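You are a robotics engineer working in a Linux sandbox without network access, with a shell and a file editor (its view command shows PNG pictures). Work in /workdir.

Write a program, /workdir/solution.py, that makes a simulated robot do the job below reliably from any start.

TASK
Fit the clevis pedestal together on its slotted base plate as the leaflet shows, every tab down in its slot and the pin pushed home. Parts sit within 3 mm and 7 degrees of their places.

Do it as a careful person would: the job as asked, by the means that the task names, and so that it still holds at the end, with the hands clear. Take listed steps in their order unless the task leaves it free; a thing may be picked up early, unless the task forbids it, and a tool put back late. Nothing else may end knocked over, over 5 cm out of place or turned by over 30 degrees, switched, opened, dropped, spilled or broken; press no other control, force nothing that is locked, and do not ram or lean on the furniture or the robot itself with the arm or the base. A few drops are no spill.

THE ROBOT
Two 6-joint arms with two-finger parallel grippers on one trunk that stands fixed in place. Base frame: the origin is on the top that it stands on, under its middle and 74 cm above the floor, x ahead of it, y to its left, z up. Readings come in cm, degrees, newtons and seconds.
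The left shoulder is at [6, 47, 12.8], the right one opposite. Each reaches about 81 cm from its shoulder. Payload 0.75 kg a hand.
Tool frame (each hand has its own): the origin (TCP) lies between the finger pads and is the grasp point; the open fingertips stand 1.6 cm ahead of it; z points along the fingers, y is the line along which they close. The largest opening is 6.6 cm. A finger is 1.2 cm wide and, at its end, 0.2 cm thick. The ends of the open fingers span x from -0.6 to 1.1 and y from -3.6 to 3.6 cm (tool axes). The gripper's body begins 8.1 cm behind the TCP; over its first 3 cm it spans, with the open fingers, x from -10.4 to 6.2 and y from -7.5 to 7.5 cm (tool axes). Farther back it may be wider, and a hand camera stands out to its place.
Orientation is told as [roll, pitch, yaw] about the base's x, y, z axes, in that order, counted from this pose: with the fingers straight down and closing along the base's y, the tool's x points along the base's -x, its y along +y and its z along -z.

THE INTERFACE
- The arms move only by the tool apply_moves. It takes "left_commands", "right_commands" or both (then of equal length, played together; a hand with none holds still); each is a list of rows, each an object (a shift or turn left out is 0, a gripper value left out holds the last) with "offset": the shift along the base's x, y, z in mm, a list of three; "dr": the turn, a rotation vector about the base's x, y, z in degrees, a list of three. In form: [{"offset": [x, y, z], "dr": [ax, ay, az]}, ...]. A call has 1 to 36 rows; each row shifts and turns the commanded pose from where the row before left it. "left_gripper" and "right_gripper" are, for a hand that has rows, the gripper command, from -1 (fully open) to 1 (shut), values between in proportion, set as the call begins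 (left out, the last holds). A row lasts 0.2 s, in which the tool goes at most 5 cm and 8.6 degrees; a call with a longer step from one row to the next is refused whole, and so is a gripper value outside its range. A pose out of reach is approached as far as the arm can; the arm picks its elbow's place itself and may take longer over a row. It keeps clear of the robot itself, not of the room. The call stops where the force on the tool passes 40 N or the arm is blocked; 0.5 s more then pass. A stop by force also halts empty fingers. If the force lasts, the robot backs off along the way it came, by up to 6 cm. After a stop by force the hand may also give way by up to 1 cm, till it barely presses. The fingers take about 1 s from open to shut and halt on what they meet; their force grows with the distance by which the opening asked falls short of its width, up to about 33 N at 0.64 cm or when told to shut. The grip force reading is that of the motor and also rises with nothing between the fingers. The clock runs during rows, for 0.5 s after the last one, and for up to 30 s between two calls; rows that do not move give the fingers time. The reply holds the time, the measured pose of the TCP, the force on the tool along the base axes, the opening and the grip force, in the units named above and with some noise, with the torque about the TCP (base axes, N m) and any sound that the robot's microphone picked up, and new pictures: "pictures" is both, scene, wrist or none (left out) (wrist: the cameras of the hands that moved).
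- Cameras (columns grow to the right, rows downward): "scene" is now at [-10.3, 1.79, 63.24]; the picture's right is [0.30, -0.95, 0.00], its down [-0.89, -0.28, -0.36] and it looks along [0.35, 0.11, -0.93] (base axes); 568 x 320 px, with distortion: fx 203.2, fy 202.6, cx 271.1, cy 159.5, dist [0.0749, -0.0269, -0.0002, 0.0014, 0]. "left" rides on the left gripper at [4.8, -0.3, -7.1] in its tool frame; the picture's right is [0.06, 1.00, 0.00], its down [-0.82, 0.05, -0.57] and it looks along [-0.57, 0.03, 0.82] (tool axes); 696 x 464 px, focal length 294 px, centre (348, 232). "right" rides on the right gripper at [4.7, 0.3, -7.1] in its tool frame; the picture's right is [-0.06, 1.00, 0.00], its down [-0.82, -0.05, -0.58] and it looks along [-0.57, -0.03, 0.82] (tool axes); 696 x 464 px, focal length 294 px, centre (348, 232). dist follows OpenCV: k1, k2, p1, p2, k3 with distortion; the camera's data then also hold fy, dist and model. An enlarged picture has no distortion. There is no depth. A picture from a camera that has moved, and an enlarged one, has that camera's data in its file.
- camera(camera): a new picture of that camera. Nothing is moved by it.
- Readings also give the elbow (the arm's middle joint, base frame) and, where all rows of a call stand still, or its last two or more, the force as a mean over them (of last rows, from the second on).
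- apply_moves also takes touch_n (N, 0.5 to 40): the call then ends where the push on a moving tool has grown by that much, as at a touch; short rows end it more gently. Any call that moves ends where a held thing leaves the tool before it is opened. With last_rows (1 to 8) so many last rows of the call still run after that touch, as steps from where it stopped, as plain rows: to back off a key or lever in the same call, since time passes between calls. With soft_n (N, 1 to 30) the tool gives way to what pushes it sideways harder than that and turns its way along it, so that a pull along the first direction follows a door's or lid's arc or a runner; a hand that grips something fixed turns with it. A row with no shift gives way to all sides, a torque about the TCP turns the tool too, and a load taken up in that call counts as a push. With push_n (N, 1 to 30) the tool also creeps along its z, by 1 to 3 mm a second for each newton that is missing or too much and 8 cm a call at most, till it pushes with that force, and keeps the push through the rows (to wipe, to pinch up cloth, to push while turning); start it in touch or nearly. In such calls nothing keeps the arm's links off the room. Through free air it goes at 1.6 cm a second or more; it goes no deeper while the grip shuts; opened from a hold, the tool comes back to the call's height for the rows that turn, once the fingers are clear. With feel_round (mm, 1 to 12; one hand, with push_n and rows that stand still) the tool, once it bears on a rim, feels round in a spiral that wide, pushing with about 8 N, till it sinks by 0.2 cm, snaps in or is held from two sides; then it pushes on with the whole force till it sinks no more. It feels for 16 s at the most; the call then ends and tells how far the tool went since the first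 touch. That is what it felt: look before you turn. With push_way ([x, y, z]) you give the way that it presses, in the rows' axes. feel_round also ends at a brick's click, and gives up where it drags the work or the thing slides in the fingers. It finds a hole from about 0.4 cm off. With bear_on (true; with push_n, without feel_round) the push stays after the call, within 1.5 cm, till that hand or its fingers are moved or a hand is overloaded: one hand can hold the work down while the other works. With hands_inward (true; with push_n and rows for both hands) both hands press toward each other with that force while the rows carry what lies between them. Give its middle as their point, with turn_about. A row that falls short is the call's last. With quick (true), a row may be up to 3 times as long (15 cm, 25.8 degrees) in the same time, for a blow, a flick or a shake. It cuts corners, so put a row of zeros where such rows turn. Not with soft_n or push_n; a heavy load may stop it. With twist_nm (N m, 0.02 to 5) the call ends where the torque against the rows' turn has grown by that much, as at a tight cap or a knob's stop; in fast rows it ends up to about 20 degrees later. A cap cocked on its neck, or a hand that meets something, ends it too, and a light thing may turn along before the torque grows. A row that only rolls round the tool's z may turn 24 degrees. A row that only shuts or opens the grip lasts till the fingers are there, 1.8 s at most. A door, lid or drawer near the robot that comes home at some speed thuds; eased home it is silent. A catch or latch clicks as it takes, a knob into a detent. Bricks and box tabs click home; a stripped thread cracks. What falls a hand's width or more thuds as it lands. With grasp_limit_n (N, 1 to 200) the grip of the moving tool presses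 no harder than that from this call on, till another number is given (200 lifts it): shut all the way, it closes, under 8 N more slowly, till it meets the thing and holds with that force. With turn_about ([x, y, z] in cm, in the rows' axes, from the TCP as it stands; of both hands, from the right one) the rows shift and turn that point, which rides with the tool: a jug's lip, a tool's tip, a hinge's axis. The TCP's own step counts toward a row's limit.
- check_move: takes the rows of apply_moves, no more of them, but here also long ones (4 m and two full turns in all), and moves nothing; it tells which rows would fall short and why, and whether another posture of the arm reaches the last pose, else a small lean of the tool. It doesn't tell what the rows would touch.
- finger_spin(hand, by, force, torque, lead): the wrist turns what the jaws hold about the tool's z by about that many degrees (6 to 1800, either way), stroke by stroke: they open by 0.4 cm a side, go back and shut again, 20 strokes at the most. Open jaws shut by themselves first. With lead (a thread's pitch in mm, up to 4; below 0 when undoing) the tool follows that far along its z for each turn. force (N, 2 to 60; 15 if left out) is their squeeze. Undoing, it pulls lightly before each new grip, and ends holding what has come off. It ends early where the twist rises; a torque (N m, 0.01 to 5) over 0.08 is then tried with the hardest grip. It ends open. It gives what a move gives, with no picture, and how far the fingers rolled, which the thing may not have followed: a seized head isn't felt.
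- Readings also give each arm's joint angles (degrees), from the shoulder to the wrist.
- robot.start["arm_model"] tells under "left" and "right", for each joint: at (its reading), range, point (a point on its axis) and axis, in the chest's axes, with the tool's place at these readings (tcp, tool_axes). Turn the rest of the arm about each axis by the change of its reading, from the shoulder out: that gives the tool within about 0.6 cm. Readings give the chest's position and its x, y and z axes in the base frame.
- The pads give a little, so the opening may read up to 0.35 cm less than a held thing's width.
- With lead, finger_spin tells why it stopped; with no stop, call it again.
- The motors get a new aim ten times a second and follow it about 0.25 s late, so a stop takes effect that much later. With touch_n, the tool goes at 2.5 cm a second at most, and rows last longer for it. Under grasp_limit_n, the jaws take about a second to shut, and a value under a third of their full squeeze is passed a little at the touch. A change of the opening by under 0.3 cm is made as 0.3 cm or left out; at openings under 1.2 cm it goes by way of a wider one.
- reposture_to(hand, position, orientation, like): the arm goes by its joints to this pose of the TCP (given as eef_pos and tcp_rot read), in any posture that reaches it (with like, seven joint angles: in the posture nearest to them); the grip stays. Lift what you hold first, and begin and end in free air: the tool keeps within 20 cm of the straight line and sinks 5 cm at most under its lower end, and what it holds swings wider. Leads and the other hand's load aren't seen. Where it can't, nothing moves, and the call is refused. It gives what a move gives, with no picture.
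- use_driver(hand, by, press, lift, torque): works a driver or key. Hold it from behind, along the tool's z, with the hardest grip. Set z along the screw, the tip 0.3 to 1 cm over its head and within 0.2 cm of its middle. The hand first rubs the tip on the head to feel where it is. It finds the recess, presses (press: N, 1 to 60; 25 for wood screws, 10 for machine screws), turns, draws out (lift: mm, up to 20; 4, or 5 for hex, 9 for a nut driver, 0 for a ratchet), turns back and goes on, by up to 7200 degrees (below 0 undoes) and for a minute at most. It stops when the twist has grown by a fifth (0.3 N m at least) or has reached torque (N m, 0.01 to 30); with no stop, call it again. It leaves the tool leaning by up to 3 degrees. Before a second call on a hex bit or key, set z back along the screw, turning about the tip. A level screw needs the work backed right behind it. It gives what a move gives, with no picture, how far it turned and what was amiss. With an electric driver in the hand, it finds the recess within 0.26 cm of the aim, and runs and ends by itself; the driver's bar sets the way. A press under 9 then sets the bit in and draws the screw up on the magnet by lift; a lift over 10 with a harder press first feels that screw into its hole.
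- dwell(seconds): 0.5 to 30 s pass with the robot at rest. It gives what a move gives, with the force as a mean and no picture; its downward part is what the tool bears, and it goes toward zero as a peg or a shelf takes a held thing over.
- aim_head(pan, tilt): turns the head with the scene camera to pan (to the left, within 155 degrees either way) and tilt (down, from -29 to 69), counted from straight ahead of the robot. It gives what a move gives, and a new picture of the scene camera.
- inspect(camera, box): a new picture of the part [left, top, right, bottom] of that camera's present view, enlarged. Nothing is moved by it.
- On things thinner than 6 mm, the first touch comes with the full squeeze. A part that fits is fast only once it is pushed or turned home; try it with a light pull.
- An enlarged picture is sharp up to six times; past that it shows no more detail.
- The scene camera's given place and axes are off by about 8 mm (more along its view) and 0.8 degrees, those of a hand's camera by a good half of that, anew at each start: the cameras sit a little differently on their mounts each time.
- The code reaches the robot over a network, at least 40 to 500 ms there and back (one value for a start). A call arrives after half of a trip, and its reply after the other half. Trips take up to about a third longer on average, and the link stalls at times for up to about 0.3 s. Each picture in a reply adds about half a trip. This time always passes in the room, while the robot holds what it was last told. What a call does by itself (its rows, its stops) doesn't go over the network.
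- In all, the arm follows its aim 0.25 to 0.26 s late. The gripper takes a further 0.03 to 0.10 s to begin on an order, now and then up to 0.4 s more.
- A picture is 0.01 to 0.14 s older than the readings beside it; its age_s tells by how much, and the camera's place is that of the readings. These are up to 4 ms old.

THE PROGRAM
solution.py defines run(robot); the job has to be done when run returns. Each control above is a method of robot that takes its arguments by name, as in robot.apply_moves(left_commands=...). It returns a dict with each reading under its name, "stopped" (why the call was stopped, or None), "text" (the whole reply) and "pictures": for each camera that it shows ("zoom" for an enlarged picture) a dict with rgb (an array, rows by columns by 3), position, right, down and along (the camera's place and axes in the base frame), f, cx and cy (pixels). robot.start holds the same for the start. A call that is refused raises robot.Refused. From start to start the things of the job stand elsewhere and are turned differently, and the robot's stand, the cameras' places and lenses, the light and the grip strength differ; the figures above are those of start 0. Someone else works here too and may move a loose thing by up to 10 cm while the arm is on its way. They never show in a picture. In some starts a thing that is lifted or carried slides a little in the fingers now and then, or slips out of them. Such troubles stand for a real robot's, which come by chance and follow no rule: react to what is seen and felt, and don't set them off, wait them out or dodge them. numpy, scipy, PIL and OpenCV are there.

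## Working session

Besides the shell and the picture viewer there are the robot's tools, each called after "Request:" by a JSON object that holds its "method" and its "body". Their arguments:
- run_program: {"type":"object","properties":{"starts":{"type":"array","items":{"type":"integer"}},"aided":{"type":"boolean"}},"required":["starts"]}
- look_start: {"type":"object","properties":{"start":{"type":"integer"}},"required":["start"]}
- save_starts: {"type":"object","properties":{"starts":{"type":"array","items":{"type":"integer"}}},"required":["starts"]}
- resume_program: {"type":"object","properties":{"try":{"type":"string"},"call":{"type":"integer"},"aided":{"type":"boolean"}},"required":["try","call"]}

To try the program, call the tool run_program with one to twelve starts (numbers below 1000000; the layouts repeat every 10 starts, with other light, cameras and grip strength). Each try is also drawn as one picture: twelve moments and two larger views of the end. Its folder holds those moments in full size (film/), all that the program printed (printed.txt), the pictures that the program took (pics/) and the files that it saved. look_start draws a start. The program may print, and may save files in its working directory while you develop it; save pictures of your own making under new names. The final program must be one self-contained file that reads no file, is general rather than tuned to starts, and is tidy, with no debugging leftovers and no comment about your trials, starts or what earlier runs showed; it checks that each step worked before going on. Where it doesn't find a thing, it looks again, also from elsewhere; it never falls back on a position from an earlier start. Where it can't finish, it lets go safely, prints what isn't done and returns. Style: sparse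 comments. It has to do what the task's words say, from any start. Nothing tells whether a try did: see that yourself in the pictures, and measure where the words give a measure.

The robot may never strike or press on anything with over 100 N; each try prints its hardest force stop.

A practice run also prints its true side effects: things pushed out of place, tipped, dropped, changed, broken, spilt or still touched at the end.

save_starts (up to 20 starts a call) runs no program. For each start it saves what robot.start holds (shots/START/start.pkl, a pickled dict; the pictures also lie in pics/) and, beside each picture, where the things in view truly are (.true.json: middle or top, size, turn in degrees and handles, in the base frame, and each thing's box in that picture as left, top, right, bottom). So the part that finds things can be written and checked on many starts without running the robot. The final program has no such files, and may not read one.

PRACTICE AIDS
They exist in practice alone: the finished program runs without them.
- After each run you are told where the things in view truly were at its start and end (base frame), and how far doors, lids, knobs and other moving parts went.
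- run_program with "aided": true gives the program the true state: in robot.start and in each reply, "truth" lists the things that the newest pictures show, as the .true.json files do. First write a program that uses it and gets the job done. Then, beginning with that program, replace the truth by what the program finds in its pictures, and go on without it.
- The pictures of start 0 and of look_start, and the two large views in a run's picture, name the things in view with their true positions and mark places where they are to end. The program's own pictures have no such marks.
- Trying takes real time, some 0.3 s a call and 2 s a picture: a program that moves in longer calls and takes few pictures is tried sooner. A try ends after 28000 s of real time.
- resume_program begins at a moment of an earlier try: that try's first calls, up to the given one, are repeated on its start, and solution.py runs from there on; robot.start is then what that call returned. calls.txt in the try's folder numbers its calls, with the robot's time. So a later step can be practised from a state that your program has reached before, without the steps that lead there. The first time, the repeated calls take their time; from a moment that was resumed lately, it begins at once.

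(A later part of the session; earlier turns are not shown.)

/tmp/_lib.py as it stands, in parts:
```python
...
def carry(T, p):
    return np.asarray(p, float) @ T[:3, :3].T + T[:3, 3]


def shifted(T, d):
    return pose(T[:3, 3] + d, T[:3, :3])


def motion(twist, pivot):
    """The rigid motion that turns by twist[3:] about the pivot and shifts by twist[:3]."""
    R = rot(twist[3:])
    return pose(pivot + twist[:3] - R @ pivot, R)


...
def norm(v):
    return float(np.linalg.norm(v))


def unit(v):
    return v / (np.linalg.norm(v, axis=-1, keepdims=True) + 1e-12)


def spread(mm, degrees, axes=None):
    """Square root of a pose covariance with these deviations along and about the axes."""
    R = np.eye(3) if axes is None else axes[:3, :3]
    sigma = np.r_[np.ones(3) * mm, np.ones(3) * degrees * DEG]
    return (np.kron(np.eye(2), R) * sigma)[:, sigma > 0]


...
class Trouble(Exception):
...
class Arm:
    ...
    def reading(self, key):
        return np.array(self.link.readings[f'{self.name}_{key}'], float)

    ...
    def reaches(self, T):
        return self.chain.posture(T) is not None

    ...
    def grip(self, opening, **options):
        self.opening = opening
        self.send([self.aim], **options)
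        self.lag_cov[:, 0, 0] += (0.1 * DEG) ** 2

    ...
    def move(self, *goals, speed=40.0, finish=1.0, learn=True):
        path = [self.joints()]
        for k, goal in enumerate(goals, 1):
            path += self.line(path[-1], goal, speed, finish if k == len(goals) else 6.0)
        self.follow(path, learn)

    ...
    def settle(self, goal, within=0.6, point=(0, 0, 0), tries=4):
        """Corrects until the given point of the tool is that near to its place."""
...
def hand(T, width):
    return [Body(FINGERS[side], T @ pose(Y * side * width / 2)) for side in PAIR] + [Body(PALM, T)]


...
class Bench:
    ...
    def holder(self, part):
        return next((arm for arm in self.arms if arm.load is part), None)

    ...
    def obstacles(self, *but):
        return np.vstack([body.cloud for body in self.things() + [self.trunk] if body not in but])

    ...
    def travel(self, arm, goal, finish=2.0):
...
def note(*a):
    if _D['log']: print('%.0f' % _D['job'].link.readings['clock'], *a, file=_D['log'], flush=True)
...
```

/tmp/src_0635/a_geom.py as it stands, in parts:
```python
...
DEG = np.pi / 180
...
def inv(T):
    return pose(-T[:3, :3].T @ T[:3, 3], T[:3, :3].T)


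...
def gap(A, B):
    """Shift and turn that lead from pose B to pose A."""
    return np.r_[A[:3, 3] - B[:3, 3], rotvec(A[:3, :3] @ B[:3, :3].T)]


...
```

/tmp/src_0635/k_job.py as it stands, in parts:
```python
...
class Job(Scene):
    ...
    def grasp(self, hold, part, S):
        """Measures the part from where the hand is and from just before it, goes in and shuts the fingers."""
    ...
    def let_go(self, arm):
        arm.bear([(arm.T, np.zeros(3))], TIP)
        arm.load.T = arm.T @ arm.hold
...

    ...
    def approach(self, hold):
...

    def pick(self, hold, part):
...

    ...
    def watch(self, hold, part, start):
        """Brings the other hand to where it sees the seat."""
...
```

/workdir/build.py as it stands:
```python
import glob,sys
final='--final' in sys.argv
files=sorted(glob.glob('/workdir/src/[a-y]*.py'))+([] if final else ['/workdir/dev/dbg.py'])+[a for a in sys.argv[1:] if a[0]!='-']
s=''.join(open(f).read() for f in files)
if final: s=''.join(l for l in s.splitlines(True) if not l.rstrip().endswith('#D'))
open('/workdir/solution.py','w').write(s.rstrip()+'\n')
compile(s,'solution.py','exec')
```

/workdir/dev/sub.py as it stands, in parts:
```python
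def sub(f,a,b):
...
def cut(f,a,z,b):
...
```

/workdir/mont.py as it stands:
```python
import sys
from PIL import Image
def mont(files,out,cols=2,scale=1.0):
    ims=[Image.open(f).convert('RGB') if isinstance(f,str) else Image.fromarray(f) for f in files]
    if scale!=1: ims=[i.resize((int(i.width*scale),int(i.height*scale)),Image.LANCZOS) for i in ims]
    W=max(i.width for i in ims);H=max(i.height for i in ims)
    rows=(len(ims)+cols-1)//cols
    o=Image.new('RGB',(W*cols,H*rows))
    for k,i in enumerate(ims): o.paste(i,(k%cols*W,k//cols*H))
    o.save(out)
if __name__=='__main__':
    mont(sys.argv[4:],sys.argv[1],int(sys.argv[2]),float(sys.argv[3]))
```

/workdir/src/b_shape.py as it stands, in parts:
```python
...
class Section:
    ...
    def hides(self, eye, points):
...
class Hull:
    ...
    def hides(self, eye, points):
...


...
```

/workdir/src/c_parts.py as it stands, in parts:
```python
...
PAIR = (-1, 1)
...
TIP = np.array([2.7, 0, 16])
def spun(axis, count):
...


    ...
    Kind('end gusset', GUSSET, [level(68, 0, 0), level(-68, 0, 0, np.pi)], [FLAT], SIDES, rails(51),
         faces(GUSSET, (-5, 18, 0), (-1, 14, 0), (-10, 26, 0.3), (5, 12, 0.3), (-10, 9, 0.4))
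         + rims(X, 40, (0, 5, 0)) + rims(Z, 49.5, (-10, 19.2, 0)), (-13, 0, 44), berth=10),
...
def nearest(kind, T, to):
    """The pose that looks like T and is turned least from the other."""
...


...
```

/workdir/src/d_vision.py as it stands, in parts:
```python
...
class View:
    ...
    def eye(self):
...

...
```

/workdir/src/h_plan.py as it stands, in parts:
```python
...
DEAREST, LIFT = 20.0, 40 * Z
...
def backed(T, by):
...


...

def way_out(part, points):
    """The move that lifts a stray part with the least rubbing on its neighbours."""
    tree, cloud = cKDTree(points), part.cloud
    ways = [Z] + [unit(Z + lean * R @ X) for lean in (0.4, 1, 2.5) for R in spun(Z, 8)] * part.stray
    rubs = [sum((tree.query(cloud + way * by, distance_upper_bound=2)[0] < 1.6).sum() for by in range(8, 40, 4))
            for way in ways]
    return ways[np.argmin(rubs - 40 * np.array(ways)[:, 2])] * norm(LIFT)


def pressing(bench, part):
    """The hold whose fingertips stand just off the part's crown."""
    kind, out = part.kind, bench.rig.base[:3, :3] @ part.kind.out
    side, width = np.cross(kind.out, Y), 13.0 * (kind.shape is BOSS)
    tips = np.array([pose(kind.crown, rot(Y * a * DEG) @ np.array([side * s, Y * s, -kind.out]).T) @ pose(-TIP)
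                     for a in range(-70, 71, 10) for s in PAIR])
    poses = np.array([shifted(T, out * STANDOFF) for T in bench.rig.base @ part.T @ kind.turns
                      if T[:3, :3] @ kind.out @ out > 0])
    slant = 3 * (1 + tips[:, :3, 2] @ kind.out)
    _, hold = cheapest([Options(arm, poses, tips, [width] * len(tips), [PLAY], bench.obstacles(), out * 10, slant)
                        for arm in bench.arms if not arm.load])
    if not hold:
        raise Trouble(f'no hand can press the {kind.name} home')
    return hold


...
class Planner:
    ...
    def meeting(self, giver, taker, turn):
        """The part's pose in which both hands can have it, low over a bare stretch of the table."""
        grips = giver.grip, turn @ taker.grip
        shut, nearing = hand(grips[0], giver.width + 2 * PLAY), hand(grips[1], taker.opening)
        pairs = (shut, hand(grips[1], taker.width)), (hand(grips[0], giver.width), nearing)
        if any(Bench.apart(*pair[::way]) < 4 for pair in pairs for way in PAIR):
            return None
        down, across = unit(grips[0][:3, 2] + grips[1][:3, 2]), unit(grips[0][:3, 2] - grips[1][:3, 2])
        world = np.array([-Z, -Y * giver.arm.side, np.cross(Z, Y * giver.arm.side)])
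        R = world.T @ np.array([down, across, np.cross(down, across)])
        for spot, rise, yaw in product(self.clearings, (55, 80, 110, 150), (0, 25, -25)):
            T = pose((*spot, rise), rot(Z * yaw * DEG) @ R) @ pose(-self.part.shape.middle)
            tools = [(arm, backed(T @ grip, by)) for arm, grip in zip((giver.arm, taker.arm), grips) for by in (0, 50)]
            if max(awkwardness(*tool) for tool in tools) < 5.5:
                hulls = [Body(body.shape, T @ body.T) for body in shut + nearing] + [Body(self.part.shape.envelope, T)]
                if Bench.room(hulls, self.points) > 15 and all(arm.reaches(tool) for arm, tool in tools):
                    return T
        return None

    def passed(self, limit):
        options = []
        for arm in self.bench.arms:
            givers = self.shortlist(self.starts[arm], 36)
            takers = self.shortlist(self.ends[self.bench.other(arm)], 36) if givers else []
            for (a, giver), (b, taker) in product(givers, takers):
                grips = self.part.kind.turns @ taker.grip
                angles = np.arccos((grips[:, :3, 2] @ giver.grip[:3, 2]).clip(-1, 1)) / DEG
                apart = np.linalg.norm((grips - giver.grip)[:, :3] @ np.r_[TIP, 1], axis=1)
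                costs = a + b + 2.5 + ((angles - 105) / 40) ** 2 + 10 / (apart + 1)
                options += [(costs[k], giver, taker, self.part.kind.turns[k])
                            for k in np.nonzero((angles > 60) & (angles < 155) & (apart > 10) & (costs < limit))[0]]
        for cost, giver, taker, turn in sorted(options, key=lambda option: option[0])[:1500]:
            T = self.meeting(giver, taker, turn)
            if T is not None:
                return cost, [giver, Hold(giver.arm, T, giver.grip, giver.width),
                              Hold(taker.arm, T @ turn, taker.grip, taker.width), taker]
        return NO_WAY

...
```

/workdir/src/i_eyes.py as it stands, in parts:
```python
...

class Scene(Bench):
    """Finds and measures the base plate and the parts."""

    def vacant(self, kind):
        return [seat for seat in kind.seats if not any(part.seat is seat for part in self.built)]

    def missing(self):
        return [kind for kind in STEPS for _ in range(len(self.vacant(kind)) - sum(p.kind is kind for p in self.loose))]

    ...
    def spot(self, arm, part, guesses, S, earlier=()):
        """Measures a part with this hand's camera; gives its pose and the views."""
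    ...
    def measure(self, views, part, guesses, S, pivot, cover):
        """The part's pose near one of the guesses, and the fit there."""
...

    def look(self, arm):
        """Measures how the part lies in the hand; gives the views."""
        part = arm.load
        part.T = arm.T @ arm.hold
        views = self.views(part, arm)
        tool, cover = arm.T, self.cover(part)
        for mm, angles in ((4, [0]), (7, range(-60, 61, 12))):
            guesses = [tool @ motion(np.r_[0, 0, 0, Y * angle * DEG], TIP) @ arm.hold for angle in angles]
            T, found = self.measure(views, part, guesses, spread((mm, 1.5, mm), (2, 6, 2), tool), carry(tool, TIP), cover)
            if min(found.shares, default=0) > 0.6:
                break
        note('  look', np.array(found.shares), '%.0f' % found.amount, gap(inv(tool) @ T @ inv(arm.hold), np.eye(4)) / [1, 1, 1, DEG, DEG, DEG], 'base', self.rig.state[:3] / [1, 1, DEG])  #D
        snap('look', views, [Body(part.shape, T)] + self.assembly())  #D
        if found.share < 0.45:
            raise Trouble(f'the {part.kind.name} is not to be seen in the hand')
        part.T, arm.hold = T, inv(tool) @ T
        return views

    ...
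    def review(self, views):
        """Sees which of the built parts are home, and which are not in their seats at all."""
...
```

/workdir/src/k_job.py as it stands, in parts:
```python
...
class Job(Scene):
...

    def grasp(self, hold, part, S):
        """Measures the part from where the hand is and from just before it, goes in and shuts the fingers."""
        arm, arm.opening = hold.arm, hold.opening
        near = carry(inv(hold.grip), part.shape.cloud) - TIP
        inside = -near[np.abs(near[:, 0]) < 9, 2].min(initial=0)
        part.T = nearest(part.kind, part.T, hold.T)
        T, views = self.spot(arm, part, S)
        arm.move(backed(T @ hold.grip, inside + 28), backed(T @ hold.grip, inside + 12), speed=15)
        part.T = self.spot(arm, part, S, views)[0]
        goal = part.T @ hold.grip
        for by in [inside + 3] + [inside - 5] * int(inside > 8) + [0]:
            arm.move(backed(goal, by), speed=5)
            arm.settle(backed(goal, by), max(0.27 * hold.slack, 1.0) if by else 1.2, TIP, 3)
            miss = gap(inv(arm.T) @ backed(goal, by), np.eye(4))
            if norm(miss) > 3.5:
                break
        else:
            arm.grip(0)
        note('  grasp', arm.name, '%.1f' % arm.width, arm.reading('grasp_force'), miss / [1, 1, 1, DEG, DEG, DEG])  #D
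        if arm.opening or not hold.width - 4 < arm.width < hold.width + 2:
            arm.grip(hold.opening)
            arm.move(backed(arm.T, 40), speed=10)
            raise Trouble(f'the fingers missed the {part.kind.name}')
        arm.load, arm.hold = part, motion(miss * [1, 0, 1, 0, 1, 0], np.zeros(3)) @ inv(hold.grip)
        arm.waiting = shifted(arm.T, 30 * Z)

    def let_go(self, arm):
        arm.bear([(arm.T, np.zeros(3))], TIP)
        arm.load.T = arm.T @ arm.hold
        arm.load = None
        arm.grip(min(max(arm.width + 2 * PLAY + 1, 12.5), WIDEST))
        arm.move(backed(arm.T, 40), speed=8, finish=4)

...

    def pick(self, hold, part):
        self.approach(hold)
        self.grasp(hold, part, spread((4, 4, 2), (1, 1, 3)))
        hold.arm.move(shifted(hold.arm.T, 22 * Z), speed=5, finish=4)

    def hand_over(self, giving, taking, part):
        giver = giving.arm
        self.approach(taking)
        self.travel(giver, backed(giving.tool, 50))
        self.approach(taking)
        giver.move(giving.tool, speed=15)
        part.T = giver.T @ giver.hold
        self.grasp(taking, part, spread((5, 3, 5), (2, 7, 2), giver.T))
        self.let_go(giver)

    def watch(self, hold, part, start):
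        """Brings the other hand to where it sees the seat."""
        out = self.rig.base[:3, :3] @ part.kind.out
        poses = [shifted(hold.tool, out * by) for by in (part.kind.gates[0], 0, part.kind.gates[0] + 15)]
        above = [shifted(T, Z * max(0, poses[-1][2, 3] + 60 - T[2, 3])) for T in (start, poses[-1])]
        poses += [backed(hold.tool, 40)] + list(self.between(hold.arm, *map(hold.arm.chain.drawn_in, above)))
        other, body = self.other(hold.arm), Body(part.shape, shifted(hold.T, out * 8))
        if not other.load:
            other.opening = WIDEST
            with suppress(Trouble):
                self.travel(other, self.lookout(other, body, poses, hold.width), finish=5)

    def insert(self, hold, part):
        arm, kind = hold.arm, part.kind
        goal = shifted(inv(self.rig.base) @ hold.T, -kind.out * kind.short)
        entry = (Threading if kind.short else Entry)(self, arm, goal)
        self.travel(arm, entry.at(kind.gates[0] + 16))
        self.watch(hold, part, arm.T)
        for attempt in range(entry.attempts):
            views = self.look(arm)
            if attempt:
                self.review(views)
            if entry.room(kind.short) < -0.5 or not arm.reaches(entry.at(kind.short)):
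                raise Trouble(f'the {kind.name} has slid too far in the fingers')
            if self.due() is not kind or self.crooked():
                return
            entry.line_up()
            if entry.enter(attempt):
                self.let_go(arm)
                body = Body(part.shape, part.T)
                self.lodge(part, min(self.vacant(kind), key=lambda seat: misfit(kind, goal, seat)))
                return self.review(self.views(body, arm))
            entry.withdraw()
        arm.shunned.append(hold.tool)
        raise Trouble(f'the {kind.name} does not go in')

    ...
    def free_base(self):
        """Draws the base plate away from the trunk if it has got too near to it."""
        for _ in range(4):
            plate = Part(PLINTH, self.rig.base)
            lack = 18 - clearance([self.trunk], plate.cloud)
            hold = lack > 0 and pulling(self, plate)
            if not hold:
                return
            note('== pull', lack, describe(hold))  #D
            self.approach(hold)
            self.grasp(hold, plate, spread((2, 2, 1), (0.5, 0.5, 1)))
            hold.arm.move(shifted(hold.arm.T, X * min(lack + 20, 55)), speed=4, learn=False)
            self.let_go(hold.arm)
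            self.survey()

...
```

```bash
cd /workdir && cat src/f_rig.py && sed -n 150,258p src/b_shape.py && cat dev/dbg.py dev/x_drop.py && cat dev/t_plan2.py
```

```text
# ---------------------------------------------------------------- the hands and the cameras

FINGER = (block(-2, 7.4, 0, 2.8, 16, 15.9) + block(-22.7, 19.3, 5.5, 27.5, -42, -42.1),
          block(-27, 28, 6, 28, -49, -60) + block(-22.7, 19.3, 6, 28, -42, -81))
FINGER_EDGES = ([(15.14, 19.8, -22), (7.37, 3.6, 16)], [(7.37, 0, 16), (-1.97, 0, 16), (-21.96, 5.43, -40)],
                [(5.74, 4.95, -25), (8.34, 7.28, -41)])
FINGERS = {side: Shape(*(Hull(np.array(piece) * [1, side, 1]) for piece in FINGER)) for side in PAIR}
PALM = Shape(Hull(block(-34, 40, -76, 76, -80, -108)), Hull(block(25, 62, -12, 12, -66, -90)),
             Hull(block(-38, 38, -40, 40, -106, -240)), Hull(block(-114, -30, -24, 24, -104, -152)))
FOREARM = Shape(Hull(block(-40, 40, -40, 40, -30, 200)))


def hand(T, width):
    return [Body(FINGERS[side], T @ pose(Y * side * width / 2)) for side in PAIR] + [Body(PALM, T)]


class Rig:
    """Keeps track of the base plate, of the joints' offsets and of how the cameras sit on their mounts."""
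    PLATE = slice(0, 3)
    MOUNT = {'scene': slice(3, 9), 'left': slice(9, 15), 'right': slice(15, 21)}
    OFFSETS = {'left': slice(21, 27), 'right': slice(27, 33)}

    def __init__(self, link, arms):
        self.link, self.arms = link, {arm.name: arm for arm in arms}
        mount, offsets = np.r_[2.5, 3, 6, [0.35 * DEG] * 3], np.array([0.8, 0.8, 0.8, 2.5, 2.5, 2.5]) * DEG
        sigma = np.r_[0, 0, 0, 5, 5, 10, [0.6 * DEG] * 3, mount, mount, offsets, offsets]
        self.state, self.cov = np.zeros(len(sigma)), np.diag(sigma ** 2)
        self.lenses = dict(link.robot.start['pictures'])
        self.mounts = {arm.name: inv(arm.told()) @ camera_pose(self.lenses[arm.name]) for arm in arms}
        for arm in arms:
            arm.offsets = self.state[self.OFFSETS[arm.name]]

    @property
    def base(self):
        return level(*self.state[:2], PLATE, self.state[2])

    def loosen(self, mm, degrees):
        self.cov[self.PLATE, self.PLATE] += np.diag([mm, mm, degrees * DEG]) ** 2

    def put(self, T):
        """Takes a rough new place for the base plate."""
        self.state[self.PLATE] = *T[:2, 3], yaw_of(T)
        self.cov[self.PLATE] = self.cov[:, self.PLATE] = 0
        self.loosen(12, 2)

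    def seating(self, name):
        return motion(self.state[self.MOUNT[name]], np.zeros(3))

    def camera(self, name, T=None):
        if name == 'scene':
            return camera_pose(self.lenses[name]) @ self.seating(name)
        return (self.arms[name].T if T is None else T) @ self.mounts[name] @ self.seating(name)

    def hands(self):
        return [body for arm in self.arms.values() for body in hand(arm.T, arm.width)]

    def zoom(self, name, middle, width):
        """An enlarged picture; its middle and width are given in focal lengths."""
        lens = self.lenses[name]
        size = np.array(lens['rgb'].shape[1::-1])
        half = size / 2 * np.clip(width * lens['f'] / size[0], 0.14, 1)
        k1, k2 = lens.get('dist', (0, 0))[:2]
        r2 = min(middle @ middle, 1.5)
        middle = (middle * (1 + k1 * r2 + k2 * r2 ** 2) * lens['f'] + [lens['cx'], lens['cy']]).clip(half, size - half)
        corners = np.r_[middle - half, middle + half].round().astype(int).tolist()
        return self.link.call('inspect', camera=name, box=corners)['pictures']['zoom']

    def panorama(self, f=1000.0):
        """The table before the robot in one view, put together from enlarged pictures."""
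        self.lenses['scene'] = self.link.call('aim_head', pan=0, tilt=69)['pictures']['scene']
        p = carry(inv(self.camera('scene')), block(-40, 440, -460, 500, 0, 0))
        low, high = (p[:, :2] / p[:, 2:]).min(0), (p[:, :2] / p[:, 2:]).max(0)
        size, centre = tuple(((high - low) * f).astype(int)), -low * f
        total = 0
        for part in product((1 / 8, 3 / 8, 5 / 8, 7 / 8), (1 / 6, 3 / 6, 5 / 6)):
            tile = self.zoom('scene', low + (high - low) * part, 0.33 * (high - low)[0])
            rows, cols = (np.bartlett(n + 2)[1:-1] ** 3 for n in tile['rgb'].shape[:2])
            layers = np.dstack([tile['rgb'], np.ones(tile['rgb'].shape[:2])]) * np.outer(rows, cols)[..., None]
            scale = f / tile['f']
            shift = centre - 0.5 - scale * (np.array([tile['cx'], tile['cy']]) - 0.5)
            total += cv2.warpAffine(layers.astype(np.float32), np.c_[scale * np.eye(2), shift], size)
        rgb = (total[..., :3] / np.maximum(total[..., 3:], 1e-30)).round().astype(np.uint8)
        view = View(dict(tile, rgb=rgb, f=f, cx=centre[0], cy=centre[1]), 'scene')
        view.T, view.hands = self.placed(view), self.hands()
        return view

    def view(self, name, around=None, span=None):
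        """A new picture, enlarged so that it is span wide at the given point."""
        if around is None:
            picture = self.link.call('camera', camera=name)['pictures'][name]
        else:
            p = carry(inv(self.camera(name)), around)
            picture = self.zoom(name, p[:2] / max(p[2], 20), span / max(p[2], 20))
        view = View(picture, name)
        if name != 'scene':
            view.q = self.arms[name].joints(view.told @ inv(self.mounts[name]))
        view.T, view.hands = self.placed(view), self.hands()
        return view

    def placed(self, view):
        return view.told @ self.seating('scene') if view.name == 'scene' else self.camera(view.name, self.tool(view))

    def tool(self, view):
        arm = self.arms[view.name]
        return arm.chain.forward(view.q + arm.offsets)

    def sight_fingers(self, arm):
        """Finds the camera's place on the hand from where the open fingers show."""
        view = self.view(arm.name)
        view.T, view.hands = self.mounts[arm.name], []
        edges = Shape(*(Wire((np.array(line) + Y * arm.width / 2) * [1, side, 1])
                        for line in FINGER_EDGES for side in PAIR))
        found = fit([view], [Body(edges, np.eye(4))], [], spread((2.5, 3, 6), 0.35, view.T), view.eye)
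        if found.share > 0.7:
            mount, back = self.MOUNT[arm.name], np.kron(np.eye(2), view.T[:3, :3].T)
            self.state[mount] = gap(inv(view.T) @ inv(found.move) @ view.T, np.eye(4))
            self.cov[mount, mount] = back @ found.cov @ back.T + np.diag([0.4, 0.4, 1.0, *[0.15 * DEG] * 3]) ** 2
        return found.share > 0.7

    def rates(self, view, pivot):
        """How the base plate seems to move in this view with each of the unknowns."""
        def twists(T):
            R = T[:3, :3]
            return np.block([[R, np.cross(R.T, pivot - T[:3, 3]).T], [0 * R, R]])

        H = np.zeros((6, len(self.state)))
        H[:, self.PLATE] = twists(pose(self.base[:3, 3]))[:, [0, 1, 5]]
        H[:, self.MOUNT[view.name]] = -twists(view.T)
        if view.name != 'scene':
            arm = self.arms[view.name]
            H[:, self.OFFSETS[view.name]] = -arm.chain.twists(view.q + arm.offsets, pivot)
        return H

    def register(self, views, built, others):
        """Lays what is built on each view and learns from that; gives the views that suit, their cameras put right."""
        good = []
        for view in views:
            base = self.base
            view.put(self.placed(view))
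            pivot, H = base[:3, 3], self.rates(view, base[:3, 3])
            prior = H @ self.cov @ H.T + np.diag([0.4] * 3 + [0.1 * DEG] * 3) ** 2
            found = fit([view], [Body(body.shape, base @ body.T) for body in built], others,
                        np.linalg.cholesky(prior), pivot, crowd=2000, rounds=6)
            note('   register', view.name, '%.2f %.0f' % (found.share, found.amount), found.z)  #D
            if found.share < 0.42 or found.amount < 60:
                continue
            gain = self.cov @ H.T @ np.linalg.inv(prior)
            self.state += gain @ gap(found.move @ base, base)
            self.cov -= gain @ (prior - found.cov) @ gain.T
            if view.name != 'scene':
                offsets = self.OFFSETS[view.name]
                self.cov[offsets, offsets] += np.eye(6) * (0.03 * DEG) ** 2
            good.append((view, inv(found.move @ base) @ view.T))
        for view, T in good:
            view.put(self.base @ T)
        return [view for view, _ in good]


    def __init__(self, corners, step=1.5):
        self.corners, self.step = np.array(corners, float), step

    def edges(self):
        return np.array([[*(a + (b - a) * part), *unit(b - a), *Z, *-Z, length, 0]
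                         for a, b in zip(self.corners, self.corners[1:])
                         for part, length in pieces(norm(b - a), self.step)])

    def hides(self, eye, points):
        return np.zeros(len(points), bool)


class Shape:
    def __init__(self, *solids):
        self.solids = solids
        self.rows = np.vstack([solid.edges() for solid in solids])

    @cached_property
    def cloud(self):
        return np.vstack([solid.cloud() for solid in self.solids])

    @cached_property
    def middle(self):
        return self.cloud.mean(0)

    @cached_property
    def radius(self):
        return np.linalg.norm(self.cloud - self.middle, axis=1).max()

    @cached_property
    def envelope(self):
        low, high = self.cloud.min(0), self.cloud.max(0)
        return Shape(Hull(list(product(*zip(low, high)))))

    def outline(self, eye):
        """Points, tangents and lengths of the edges that are turned toward the eye."""
        rows = self.rows
        to_eye = unit(eye - rows[:, :3])
        a, b = (to_eye * rows[:, 6:9]).sum(1), (to_eye * rows[:, 9:12]).sum(1)
        rows = rows[np.choose(rows[:, 13].astype(int), [np.maximum(a, b) > 0.05, np.minimum(a, b) > 0.05, a * b < 0])]
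        return rows[:, :3], rows[:, 3:6], rows[:, 12]


class Body:
    def __init__(self, shape, T):
        self.shape, self.T = shape, T

    @property
    def at(self):
        return self.T[:3, 3]

    @property
    def middle(self):
        return carry(self.T, self.shape.middle)

    @property
    def cloud(self):
        return carry(self.T, self.shape.cloud)

    def hides(self, eye, points):
        back = inv(self.T)
        eye, points = carry(back, eye), carry(back, points)
        return np.any([solid.hides(eye, points) for solid in self.shape.solids], axis=0)


def over(body, point):
    return bool(body.hides(point + 300 * Z, (point - 300 * Z)[None])[0])


def clearance(hulls, points):
    """How near the points come to bodies that are made of hulls."""
    return min(solid.distance(local).min(initial=1e3) for body in hulls
               for local in [carry(inv(body.T), points)] for solid in body.shape.solids)


def block(x0, x1, y0, y1, z0, z1):
    return [(x, y, z) for x in (x0, x1) for y in (y0, y1) for z in (z0, z1)]


def arc(x, y, rx, ry, start, end, n):
    a = np.linspace(start, end, n) * DEG
    return list(zip(x + rx * np.cos(a), y + ry * np.sin(a)))


def circle(x, y, r, n=32):
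    return arc(x, y, r, r, 0, 360, n + 1)[:-1]


def box(x, y, w, h):
    return [(x - w / 2, y - h / 2), (x + w / 2, y - h / 2), (x + w / 2, y + h / 2), (x - w / 2, y + h / 2)]


def rounded(w, h, r):
    corners = [(1, 1), (-1, 1), (-1, -1), (1, -1)]
    return [p for k, (i, j) in enumerate(corners)
            for p in arc(i * (w / 2 - r), j * (h / 2 - r), r, r, 90 * k, 90 * k + 90, 5)]


def tab(x, width, z, reach, chamfer=1.2):
    """Outline of a tab on the edge at z, from left to right."""
    a, b, c = x - width / 2, x + width / 2, z + reach - np.sign(reach) * chamfer
    return [(a, z), (a, c), (a + chamfer, z + reach), (b - chamfer, z + reach), (b, c), (b, z)]


def notch(x, width, z, end, lead=2.0):
    a, b, c = x - width / 2, x + width / 2, z + np.sign(end - z) * lead
    return [(a - lead, z), (a, c), (a, end), (b, end), (b, c), (b + lead, z)]




import pickle, time, os
np.set_printoptions(suppress=True, precision=2, linewidth=250)
cv2.setNumThreads(1)
_D = {'n': 0, 'job': None, 'log': None}
def watch_job(job):
    _D['job'] = job; _D['log'] = open('log.txt', 'w')
def note(*a):
    if _D['log']: print('%.0f' % _D['job'].link.readings['clock'], *a, file=_D['log'], flush=True)
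def describe(h):
    T = h.tool; return f"| {h.arm.name[0]} tip{carry(h.grip,TIP).round()} at{T[:3,3].round()} z{T[:3,2]} face{np.arctan2(-T[1,0],-T[0,0])/DEG:.0f}"
def snap(tag, views, bodies, others=()):
    if not _D['log'] or not views: return
    ims = []
    for view in views:
        im = (255 * (view.rgb / 255.) ** .75).astype(np.uint8)
        for k, group in enumerate([bodies[:1], bodies[1:]]):
            if group:
                t = Trace(view, group, [o for o in list(bodies) + list(others) if o not in group], limit=2500)
                for p in view.project(t.points): cv2.circle(im, tuple((p * 16).round().astype(int)), 7, [(255, 0, 0), (255, 255, 0)][k], -1, cv2.LINE_AA, 4)
        ims.append((im[::-1, ::-1, ::-1] if view.name != 'scene' else im[..., ::-1]))
    h = min(len(i) for i in ims)
    cv2.imwrite('d%04.0f_%s.jpg' % (_D['job'].link.readings['clock'], tag), np.hstack([i[:h] for i in ims]))
def keep(job, survey, views=(), lost=(), place=None):
    if not _D['log']: return
    pack = lambda v: dict(name=v.name, rgb=cv2.imencode('.png', v.rgb)[1], f=v.f, cx=v.centre[0] + .5, cy=v.centre[1] + .5, T=v.T, told=v.told, q=v.q)
    truth = job.link.call('camera', camera='scene').get('truth')
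    pickle.dump(dict(views=[pack(v) for v in [survey.view, *views]], truth=truth, place=place, job=save_job(job, False), lost=[(p.kind.name, p.T) for p in lost], start={k: v for k, v in (_D.get('start0') or job.link.robot.start).items() if k != 'pictures'}),
                open('pan%04.0f.pkl' % job.link.readings['clock'], 'wb'))
import io, zlib, base64
def _table(robot):
    t = {k: v for k, v in globals().items() if (isinstance(v, (Shape, Kind)) and k.isupper()) or (isinstance(v, type) and v.__module__ == Shape.__module__)}
    for i, k in enumerate(STEPS):
        t['k%d' % i] = k
        if k.rack: t['r%d' % i] = k.rack
        for j, s in enumerate(k.seats): t['s%d_%d' % (i, j)] = s
    t['robot'] = robot
    return t
def save_job(job, write=True):
    if not _D['log']: return
    ids = {id(v): k for k, v in _table(job.link.robot).items()}
    class P(pickle.Pickler):
        def persistent_id(self, o):
            if isinstance(o, np.ndarray) and o.ndim == 3 and o.dtype == np.uint8: return ('rgb', o.shape)
            return ids.get(id(o))
        def reducer_override(self, o):
            if id(type(o)) in ids: return (object.__new__, (type(o),), dict(vars(o)))
            return NotImplemented
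    b = io.BytesIO(); P(b).dump((job, job.link.robot.start.get('arm_model'), _D.get('start0') or job.link.robot.start))
    if not write: return zlib.compress(b.getvalue())
    open('job_%04.0f_%d.z' % (job.link.readings['clock'], _D['n']), 'wb').write(zlib.compress(b.getvalue()))
def load_job(blob, robot):
    t = _table(robot)
    class U(pickle.Unpickler):
        def persistent_load(self, k): return np.zeros(k[1], np.uint8) if isinstance(k, tuple) else t.get(k)
    job, _, _D['start0'] = U(io.BytesIO(zlib.decompress(blob))).load()
    for p in job.loose + job.built: p.shape = p.kind.shape
    for arm in job.arms: arm.offsets = job.rig.state[job.rig.OFFSETS[arm.name]]
    return job
def count(control, reply):
    _D['n'] += 1
    if reply.get('clock', 0) > _D.get('cap', 1500): raise RuntimeError('cap')
    if reply.get('stopped'): note('    STOP', control, reply['stopped'])
    text = reply.get('text', '')
    if 'sound' in text or 'heard' in text: note('    SOUND', [l for l in text.split('\n') if 'sound' in l or 'heard' in l])
# forced drops for gathering pictures
_run = run
def run(robot):
    mode = MODES.get(str([round(float(v), 2) for v in robot.start['pictures']['scene']['position']]))
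    if mode is None:
        return _run(robot)
    job = Job(robot); watch_job(job); job.begin()
    rng = np.random.default_rng(len(mode))
    for kind in [k for k in STEPS for _ in k.seats]:
        if job.link.readings['clock'] > 1000: break
        try:
            part = min([p for p in job.loose if p.kind is kind], key=lambda p: norm(p.at - job.rig.base[:3, 3]))
            if kind.name in mode:
                job.bring(part); continue
            if kind.shape is BOSS and rng.random() < 0.3: continue
            (first, *passing, last), seated = Planner(job, part).holds()
            arm = first.arm
            job.pick(first, part)
            goal = backed(passing[0].tool, 50) if passing else shifted(last.tool, job.rig.base[:3, :3] @ kind.out * (kind.gates[0] + 16))
            way = job.route(arm, goal, 14)
            path = [arm.joints()]
            for T in way: path += arm.line(path[-1], T, 28, 6)
            n = int(np.clip(rng.uniform(0.1, 1.25), 0, 1) * len(path))
            arm.follow(path[:max(n - 1, 2)], True)
            part.T = arm.T @ arm.hold
            arm.opening = min(arm.width + 12, WIDEST)
            arm.follow(path[max(n - 2, 1):n + 3], False)
            note('DROP', kind.name, n, len(path), part.at)
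            arm.load, arm.opening = None, WIDEST
            job.loose.remove(part)
            arm.move(shifted(arm.T, 40 * Z))
            survey = job.survey()
            keep(job, survey, job.around(part.at * [1, 1, 0] + 20 * Z), [part])
        except (Trouble, ValueError, TypeError) as t:
            note('TROUBLE', t)
            for arm in job.arms:
                if arm.load: job.loose.remove(arm.load)
                arm.load, arm.opening, arm.adrift = None, WIDEST, True
MODES = {'[-10.1, 0.89, 63.24]': [], '[-8.67, 0.43, 64.4]': ['long web', 'cross web'], '[-8.97, -0.23, 64.1]': ['long web', 'top plate', 'x']}
exec(open('/workdir/dev/lib.py').read())
cases = {}
for f in sorted(glob.glob('/workdir/dev/cases*.pkl')): cases.update(pickle.load(open(f, 'rb')))
for name, blob in cases.items():
    if sys.argv[1:] and not any(a in name for a in sys.argv[1:]): continue
    job = load_job(blob, Fake()); part = job.loose[-1]; t0 = time.time()
    for kind in STEPS:
        if kind is part.kind: break
        if norm(part.at - job.rig.base[:3, 3]) > 100:
            for seat in job.vacant(kind):
                p = Part(kind, seat); p.seat = seat; job.built.append(p)
    try:
        pl = Planner(job, part); holds, seated = pl.holds()
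        print(name, part.kind.name, part.T[2, :3], 'cost %.1f' % pl.cost, seated, 'away', holds[0].away, 't %.1f' % (time.time() - t0))
        for h in holds: print('     ', describe(h), 'w', h.width, h.slack)
    except Trouble as t: print(name, part.kind.name, t, 't %.1f' % (time.time() - t0))
    sys.stdout.flush()
```

```bash
cd /workdir && grep -H TROUBLE runs/028*/log.txt runs/027*/log.txt | cut -c1-150; cat dev/lib.py | head -60; cat resume.py
```

```text
runs/028_start13/log.txt:267 TROUBLE stopped in row 9 (right hand): the force on the tool passed its limit at 57 N (the readings are from after the st
runs/028_start14/log.txt:330 TROUBLE 'NoneType' object is not iterable
runs/028_start14/log.txt:345 TROUBLE 'NoneType' object is not iterable
runs/028_start17/log.txt:286 TROUBLE the fingers missed the cross web
runs/028_start17/log.txt:317 TROUBLE the fingers missed the cross web
runs/028_start17/log.txt:635 TROUBLE no clear way for the right hand
runs/028_start31/log.txt:708 TROUBLE the threaded boss is not where it was
runs/028_start32/log.txt:107 TROUBLE stopped in row 11 (right hand): the held thing left the tool; the commanded pose is now the measured one
runs/028_start32/log.txt:152 TROUBLE no grip suits the long web
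runs/028_start32/log.txt:161 TROUBLE no grip suits the long web
runs/028_start32/log.txt:172 TROUBLE no grip suits the long web
runs/028_start32/log.txt:183 TROUBLE no grip suits the long web
runs/028_start33/log.txt:104 TROUBLE stopped in row 19 (right hand): the held thing left the tool; the commanded pose is now the measured one
runs/028_start33/log.txt:201 TROUBLE no long web is to be seen
runs/028_start33/log.txt:215 TROUBLE no long web is to be seen
runs/028_start33/log.txt:222 TROUBLE no long web is to be seen
runs/028_start33/log.txt:229 TROUBLE no long web is to be seen
runs/028_start34/log.txt:517 TROUBLE the end gusset has slid too far in the fingers
runs/028_start34/log.txt:540 TROUBLE no clear way for the left hand
runs/028_start35/log.txt:445 TROUBLE the end gusset has slid too far in the fingers
runs/028_start36/log.txt:169 TROUBLE stopped in row 23 (right hand): the held thing left the tool; the commanded pose is now the measured one
runs/028_start36/log.txt:217 TROUBLE no long web is to be seen
runs/028_start36/log.txt:221 TROUBLE no long web is to be seen
runs/028_start36/log.txt:232 TROUBLE no long web is to be seen
runs/028_start36/log.txt:243 TROUBLE no long web is to be seen
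runs/028_start38/log.txt:474 TROUBLE stopped in row 31 (left hand): the held thing left the tool; the commanded pose is now the measured one
runs/028_start38/log.txt:518 TROUBLE no grip suits the end gusset
runs/028_start38/log.txt:525 TROUBLE no grip suits the end gusset
runs/028_start38/log.txt:535 TROUBLE no grip suits the end gusset
runs/028_start38/log.txt:545 TROUBLE no grip suits the end gusset
import glob
_src=''.join(open(f).read() for f in sorted(glob.glob('/workdir/src/[a-y]*.py'))+['/workdir/dev/dbg.py'])
open('/tmp/_lib.py','w').write(_src)
exec(compile(_src,'/tmp/_lib.py','exec'))
import sys,pickle,time,json
sys.path.insert(0,'/workdir')
from mont import mont
np.set_printoptions(suppress=True,precision=2,linewidth=200)
def draw(view,bodies,others=(),s=2,crop=None,gamma=0.75):
    im=cv2.resize((255*(view.rgb/255.)**gamma).astype(np.uint8),None,fx=s,fy=s,interpolation=cv2.INTER_CUBIC); allp=[]
    for k,b in enumerate(bodies):
        t=Trace(view,[b],[o for o in list(bodies)+list(others) if o is not b],limit=5000)
        for p in view.project(t.points):
            q=(p+.5)*s-.5; allp.append(q); cv2.circle(im,tuple((q*16).round().astype(int)),14,[(255,0,0),(255,255,0),(0,255,255),(255,0,255)][k%4],-1,cv2.LINE_AA,4)
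    if crop and allp:
        a=np.maximum(np.min(allp,0)-crop,0).astype(int);b=(np.max(allp,0)+crop).astype(int); im=im[a[1]:b[1],a[0]:b[0]]
    return np.ascontiguousarray(im)
def pan(s,run='014'):
    d=pickle.load(open(f'/workdir/runs/{run}_start{s}/pan.pkl','rb')); T=d['T']
    return View(dict(d,position=T[:3,3]/10,right=T[:3,0],down=T[:3,1],along=T[:3,2]),'scene'),d
KINDS={k.name:k for k in STEPS}; KINDS['slotted base plate']=PLINTH; SHAPES={n:k.shape for n,k in KINDS.items()}
def true_bodies(truth):
    out=[]
    for t in truth:
        if t['name'] not in SHAPES: continue
        sh=SHAPES[t['name']]; c=(sh.rows[:,:3].min(0)+sh.rows[:,:3].max(0))/2
        out.append(Part(KINDS[t['name']],level(*np.array(t['centre'])*10,t['yaw']*DEG)@pose(-c)))
    return out
class Fake:
    class Refused(Exception): pass
    def __init__(s): s.start=pickle.load(open('/workdir/shots/0/start.pkl','rb'))
    def check_move(s,**k): return {'text':''}
def jobat(run,clock):
    f=max(f for f in glob.glob(f'/workdir/runs/{run}/job_*.z') if float(f.split('_')[-2])<=clock)
    return load_job(open(f,'rb').read(),Fake())
def unpack(v):
    T=v['told']; w=View(dict(v,rgb=cv2.imdecode(v['rgb'],1),position=T[:3,3]/10,right=T[:3,0],down=T[:3,1],along=T[:3,2]),v['name']); w.T=v['T']; w.q=v['q']; return w
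"""resume.py RUNDIR CLOCK [extra file]: builds a solution that goes on from the saved job nearest before that clock."""
import glob,sys,base64,subprocess
d,clock=sys.argv[1],float(sys.argv[2])
f=max(f for f in glob.glob(f'/workdir/runs/{d}/job_*.z') if float(f.split('_')[-2])<=clock)
n=int(f.split('_')[-1][:-2])
extra=open(sys.argv[3]).read() if len(sys.argv)>3 else ''
open('/tmp/_res.py','w').write(f'''
_Job, _run = Job, run
def run(robot):
    global Job
    job = load_job(base64.b64decode({base64.b64encode(open(f,'rb').read())!r}), robot)
    job.link.readings = dict(job.link.readings, **robot.start); _D['n'] = {n}
    _Job.begin = lambda self: None
    _Job.__new__ = lambda cls, r: job
    _Job.__init__ = lambda self, r: None
    _run(robot)
'''+extra)
subprocess.run(['python','/workdir/build.py','/tmp/_res.py']); print(f,'call',n)
```

```bash
cd /workdir && cp -r src /tmp/src_0705 && python - <<'EOF'
exec(open('/workdir/dev/sub.py').read())
cut('k_job.py','    def grasp(self, hold, part, S):','    def let_go(self, arm):','''    def grasp(self, hold, part, guesses, S):
        """Measures the part from where the hand is and from just before it, goes in and shuts the fingers."""
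        arm, arm.opening, views = hold.arm, hold.opening, []
        near = carry(inv(hold.grip), part.shape.cloud) - TIP
        inside = -near[np.abs(near[:, 0]) < 9, 2].min(initial=0)
        for way in ((28, 12), ()):
            part.T, views = self.spot(arm, part, [nearest(part.kind, T, hold.T) for T in guesses], S, views)
            goal, guesses = part.T @ hold.grip, [part.T]
            self.vet(hold, part)
            if way:
                arm.move(*(backed(goal, inside + by) for by in way), speed=15)
        for by in [inside + 3] + [inside - 5] * int(inside > 8) + [0]:
            arm.move(backed(goal, by), speed=5)
            arm.settle(backed(goal, by), max(0.27 * hold.slack, 1.0) if by else 1.2, TIP, 3)
            miss = gap(inv(arm.T) @ backed(goal, by), np.eye(4))
            if norm(miss) > 3.5:
                break
        else:
            arm.grip(0)
        note('  grasp', arm.name, '%.1f' % arm.width, arm.reading('grasp_force'), miss / [1, 1, 1, DEG, DEG, DEG])  #D
        if arm.opening or not max(hold.width - 4, 2) < arm.width < hold.width + 2:
            arm.shunned.append(hold.tool)
            arm.grip(hold.opening)
            arm.move(backed(arm.T, 40), speed=10)
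            raise Trouble(f'the fingers missed the {part.kind.name}')
        arm.load, arm.hold = part, motion(miss * [1, 0, 1, 0, 1, 0], np.zeros(3)) @ inv(hold.grip)
        arm.waiting = shifted(arm.T, hold.away)

    def vet(self, hold, part):
        """Makes sure that the hold still suits the part as it has just been measured."""
        giver, tool = self.holder(part), part.T @ hold.grip
        fingers = hand(tool, hold.opening)
        room = self.room(fingers, self.obstacles(part)) if part in self.loose else 0
        if giver:
            giver.hold = inv(giver.T) @ part.T
            room = min(room, self.apart(fingers + hand(tool, hold.width), hand(giver.T, giver.width)))
        if room < -3 or not hold.arm.reaches(tool):
            raise Trouble(f'the {part.kind.name} needs another grip')

''')
cut('k_job.py','    def pick(self, hold, part):','    def watch(self, hold, part, start):','''    def pick(self, hold, part):
        self.approach(hold)
        self.grasp(hold, part, [part.T], spread(3, 3) if part.stray else spread((4, 4, 2), (1, 1, 3)))
        hold.arm.move(shifted(hold.arm.T, hold.away * (1 if part.stray else 0.55)), speed=5, finish=4)

    def hand_over(self, giving, taking, part):
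        giver = giving.arm
        self.approach(taking)
        self.travel(giver, backed(giving.tool, 50))
        self.approach(taking)
        giver.move(giving.tool, speed=15)
        part.T = giver.T @ giver.hold
        self.grasp(taking, part, swung(giver, range(-24, 25, 12)), spread((5, 3, 5), (2, 7, 2), giver.T))
        self.let_go(giver)

''')
sub('k_job.py','self.grasp(hold, plate, spread((2, 2, 1), (0.5, 0.5, 1)))','self.grasp(hold, plate, [plate.T], spread((2, 2, 1), (0.5, 0.5, 1)))')
sub('k_job.py','''            if attempt:
                self.review(views)
            if entry.room(kind.short) < -0.5 or''','''            if attempt or part.stray:
                self.review(views)
            if entry.room(max(kind.short, 2)) < -1 or''')
sub('i_eyes.py','''            guesses = [tool @ motion(np.r_[0, 0, 0, Y * angle * DEG], TIP) @ arm.hold for angle in angles]
            T, found = self.measure(views, part, guesses, spread((mm, 1.5, mm), (2, 6, 2), tool), carry(tool, TIP), cover)
''','''            S = spread((mm, 1.5, mm), (2, 6, 2), tool)
            T, found = self.measure(views, part, swung(arm, angles), S, carry(tool, TIP), cover)
''')
sub('i_eyes.py','''class Scene(Bench):''','''def swung(arm, angles):
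    """The poses of the arm's load if it has turned by so many degrees between the fingertips."""
    return [arm.T @ motion(np.r_[0, 0, 0, Y * angle * DEG], TIP) @ arm.hold for angle in angles]


class Scene(Bench):''')
sub('c_parts.py','(5, 12, 0.3), (-10, 9, 0.4))','(5, 12, 0.3), (-10, 9, 0.4), (8, 10, 0.5))')
cut('h_plan.py','def way_out(part, points):','def pressing(bench, part):','''def way_out(part, points):
    """The move that lifts a part: straight up, unless it has strayed and something is over it."""
    near = points[cKDTree(part.cloud).query(points, distance_upper_bound=30)[0] < 30]
    ways = [Z] + [Z + lean * R @ X for lean in (0.4, 1, 2.5) for R in spun(Z, 8) if part.stray and len(near)]
    rubs = [(part.hides(part.middle - 3000 * way, near).sum() + 30) * (1 + norm(way[:2])) for way in ways]
    return unit(ways[np.argmin(rubs)]) * norm(LIFT)


''')
sub('h_plan.py','''                apart = np.linalg.norm((grips - giver.grip)[:, :3] @ np.r_[TIP, 1], axis=1)
''','''                tips = [T @ np.c_[TIP + np.outer(PAIR, Y) * hold.width / 2, (1, 1)].T
                        for T, hold in ((grips, taker), (giver.grip, giver))]
                apart = np.linalg.norm(tips[0][..., None] - tips[1][:, None], axis=1).min((1, 2))
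''')
sub('h_plan.py','for spot, rise, yaw in product(self.clearings, (55, 80, 110, 150), (0, 25, -25)):','for rise, spot, yaw in product((55, 80, 110, 150), self.clearings, (0, 25, -25)):')
EOF
grep -n "def hides" -A22 src/b_shape.py | head -90
```

```text
45:    def hides(self, eye, points):
46-        eye = np.broadcast_to(eye @ self.axes, points.shape)
47-        ray = points @ self.axes - eye
48-        ray[np.abs(ray) < 1e-9] = 1e-9
49-        a, b = (self.low + 0.2 - eye) / ray, (self.high - 0.2 - eye) / ray
50-        near = np.maximum(np.minimum(a, b).max(1), 0)
51-        far = np.minimum(np.maximum(a, b).min(1), 1 - 0.5 / np.linalg.norm(ray, axis=1))
52-        hidden = near < far
53-        if hidden.any():
54-            t = near[hidden, None] + (far - near)[hidden, None] * np.linspace(0, 1, 20)
55-            cell = (self.flatten(eye[hidden, None] + t[..., None] * ray[hidden, None]) - self.corner) / self.CELL
56-            cell = (cell + 0.5).astype(int).clip(0, np.array(self.solid.shape[::-1]) - 1)
57-            hidden[hidden] = self.solid[cell[..., 1], cell[..., 0]].any(1)
58-        return hidden
59-
60-
61-class Prism(Section):
62-    """The outline drawn out from w0 to w1 along the third axis."""
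63-
64-    def __init__(self, loops, w0, w1, axes=FLAT, step=1.5):
65-        super().__init__(loops, axes, step)
66-        self.low, self.high = np.r_[self.loops[0].min(0), w0], np.r_[self.loops[0].max(0), w1]
67-
--
139:    def hides(self, eye, points):
140-        rate = (points - eye) @ self.normals.T
141-        rate[np.abs(rate) < 1e-9] = 1e-9
142-        t = -(self.normals @ eye + self.offsets) / rate
143-        enters = np.where(rate < 0, t, 0).max(1)
144-        return (enters > 0) & (enters < np.where(rate > 0, t, 1).min(1).clip(None, 1))
145-
146-
147-class Wire:
148-    """A line that shows from every side and hides nothing."""
149-
150-    def __init__(self, corners, step=1.5):
151-        self.corners, self.step = np.array(corners, float), step
152-
153-    def edges(self):
154-        return np.array([[*(a + (b - a) * part), *unit(b - a), *Z, *-Z, length, 0]
155-                         for a, b in zip(self.corners, self.corners[1:])
156-                         for part, length in pieces(norm(b - a), self.step)])
157-
158:    def hides(self, eye, points):
159-        return np.zeros(len(points), bool)
160-
161-
162-class Shape:
163-    def __init__(self, *solids):
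164-        self.solids = solids
165-        self.rows = np.vstack([solid.edges() for solid in solids])
166-
167-    @cached_property
168-    def cloud(self):
169-        return np.vstack([solid.cloud() for solid in self.solids])
170-
171-    @cached_property
172-    def middle(self):
173-        return self.cloud.mean(0)
174-
175-    @cached_property
176-    def radius(self):
177-        return np.linalg.norm(self.cloud - self.middle, axis=1).max()
178-
179-    @cached_property
180-    def envelope(self):
--
209:    def hides(self, eye, points):
210-        back = inv(self.T)
211-        eye, points = carry(back, eye), carry(back, points)
212-        return np.any([solid.hides(eye, points) for solid in self.shape.solids], axis=0)
213-
214-
215-def over(body, point):
216-    return bool(body.hides(point + 300 * Z, (point - 300 * Z)[None])[0])
217-
218-
219-def clearance(hulls, points):
220-    """How near the points come to bodies that are made of hulls."""
221-    return min(solid.distance(local).min(initial=1e3) for body in hulls
222-               for local in [carry(inv(body.T), points)] for solid in body.shape.solids)
223-
224-
225-def block(x0, x1, y0, y1, z0, z1):
226-    return [(x, y, z) for x in (x0, x1) for y in (y0, y1) for z in (z0, z1)]
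227-
228-
229-def arc(x, y, rx, ry, start, end, n):
230-    a = np.linspace(start, end, n) * DEG
231-    return list(zip(x + rx * np.cos(a), y + ry * np.sin(a)))
```

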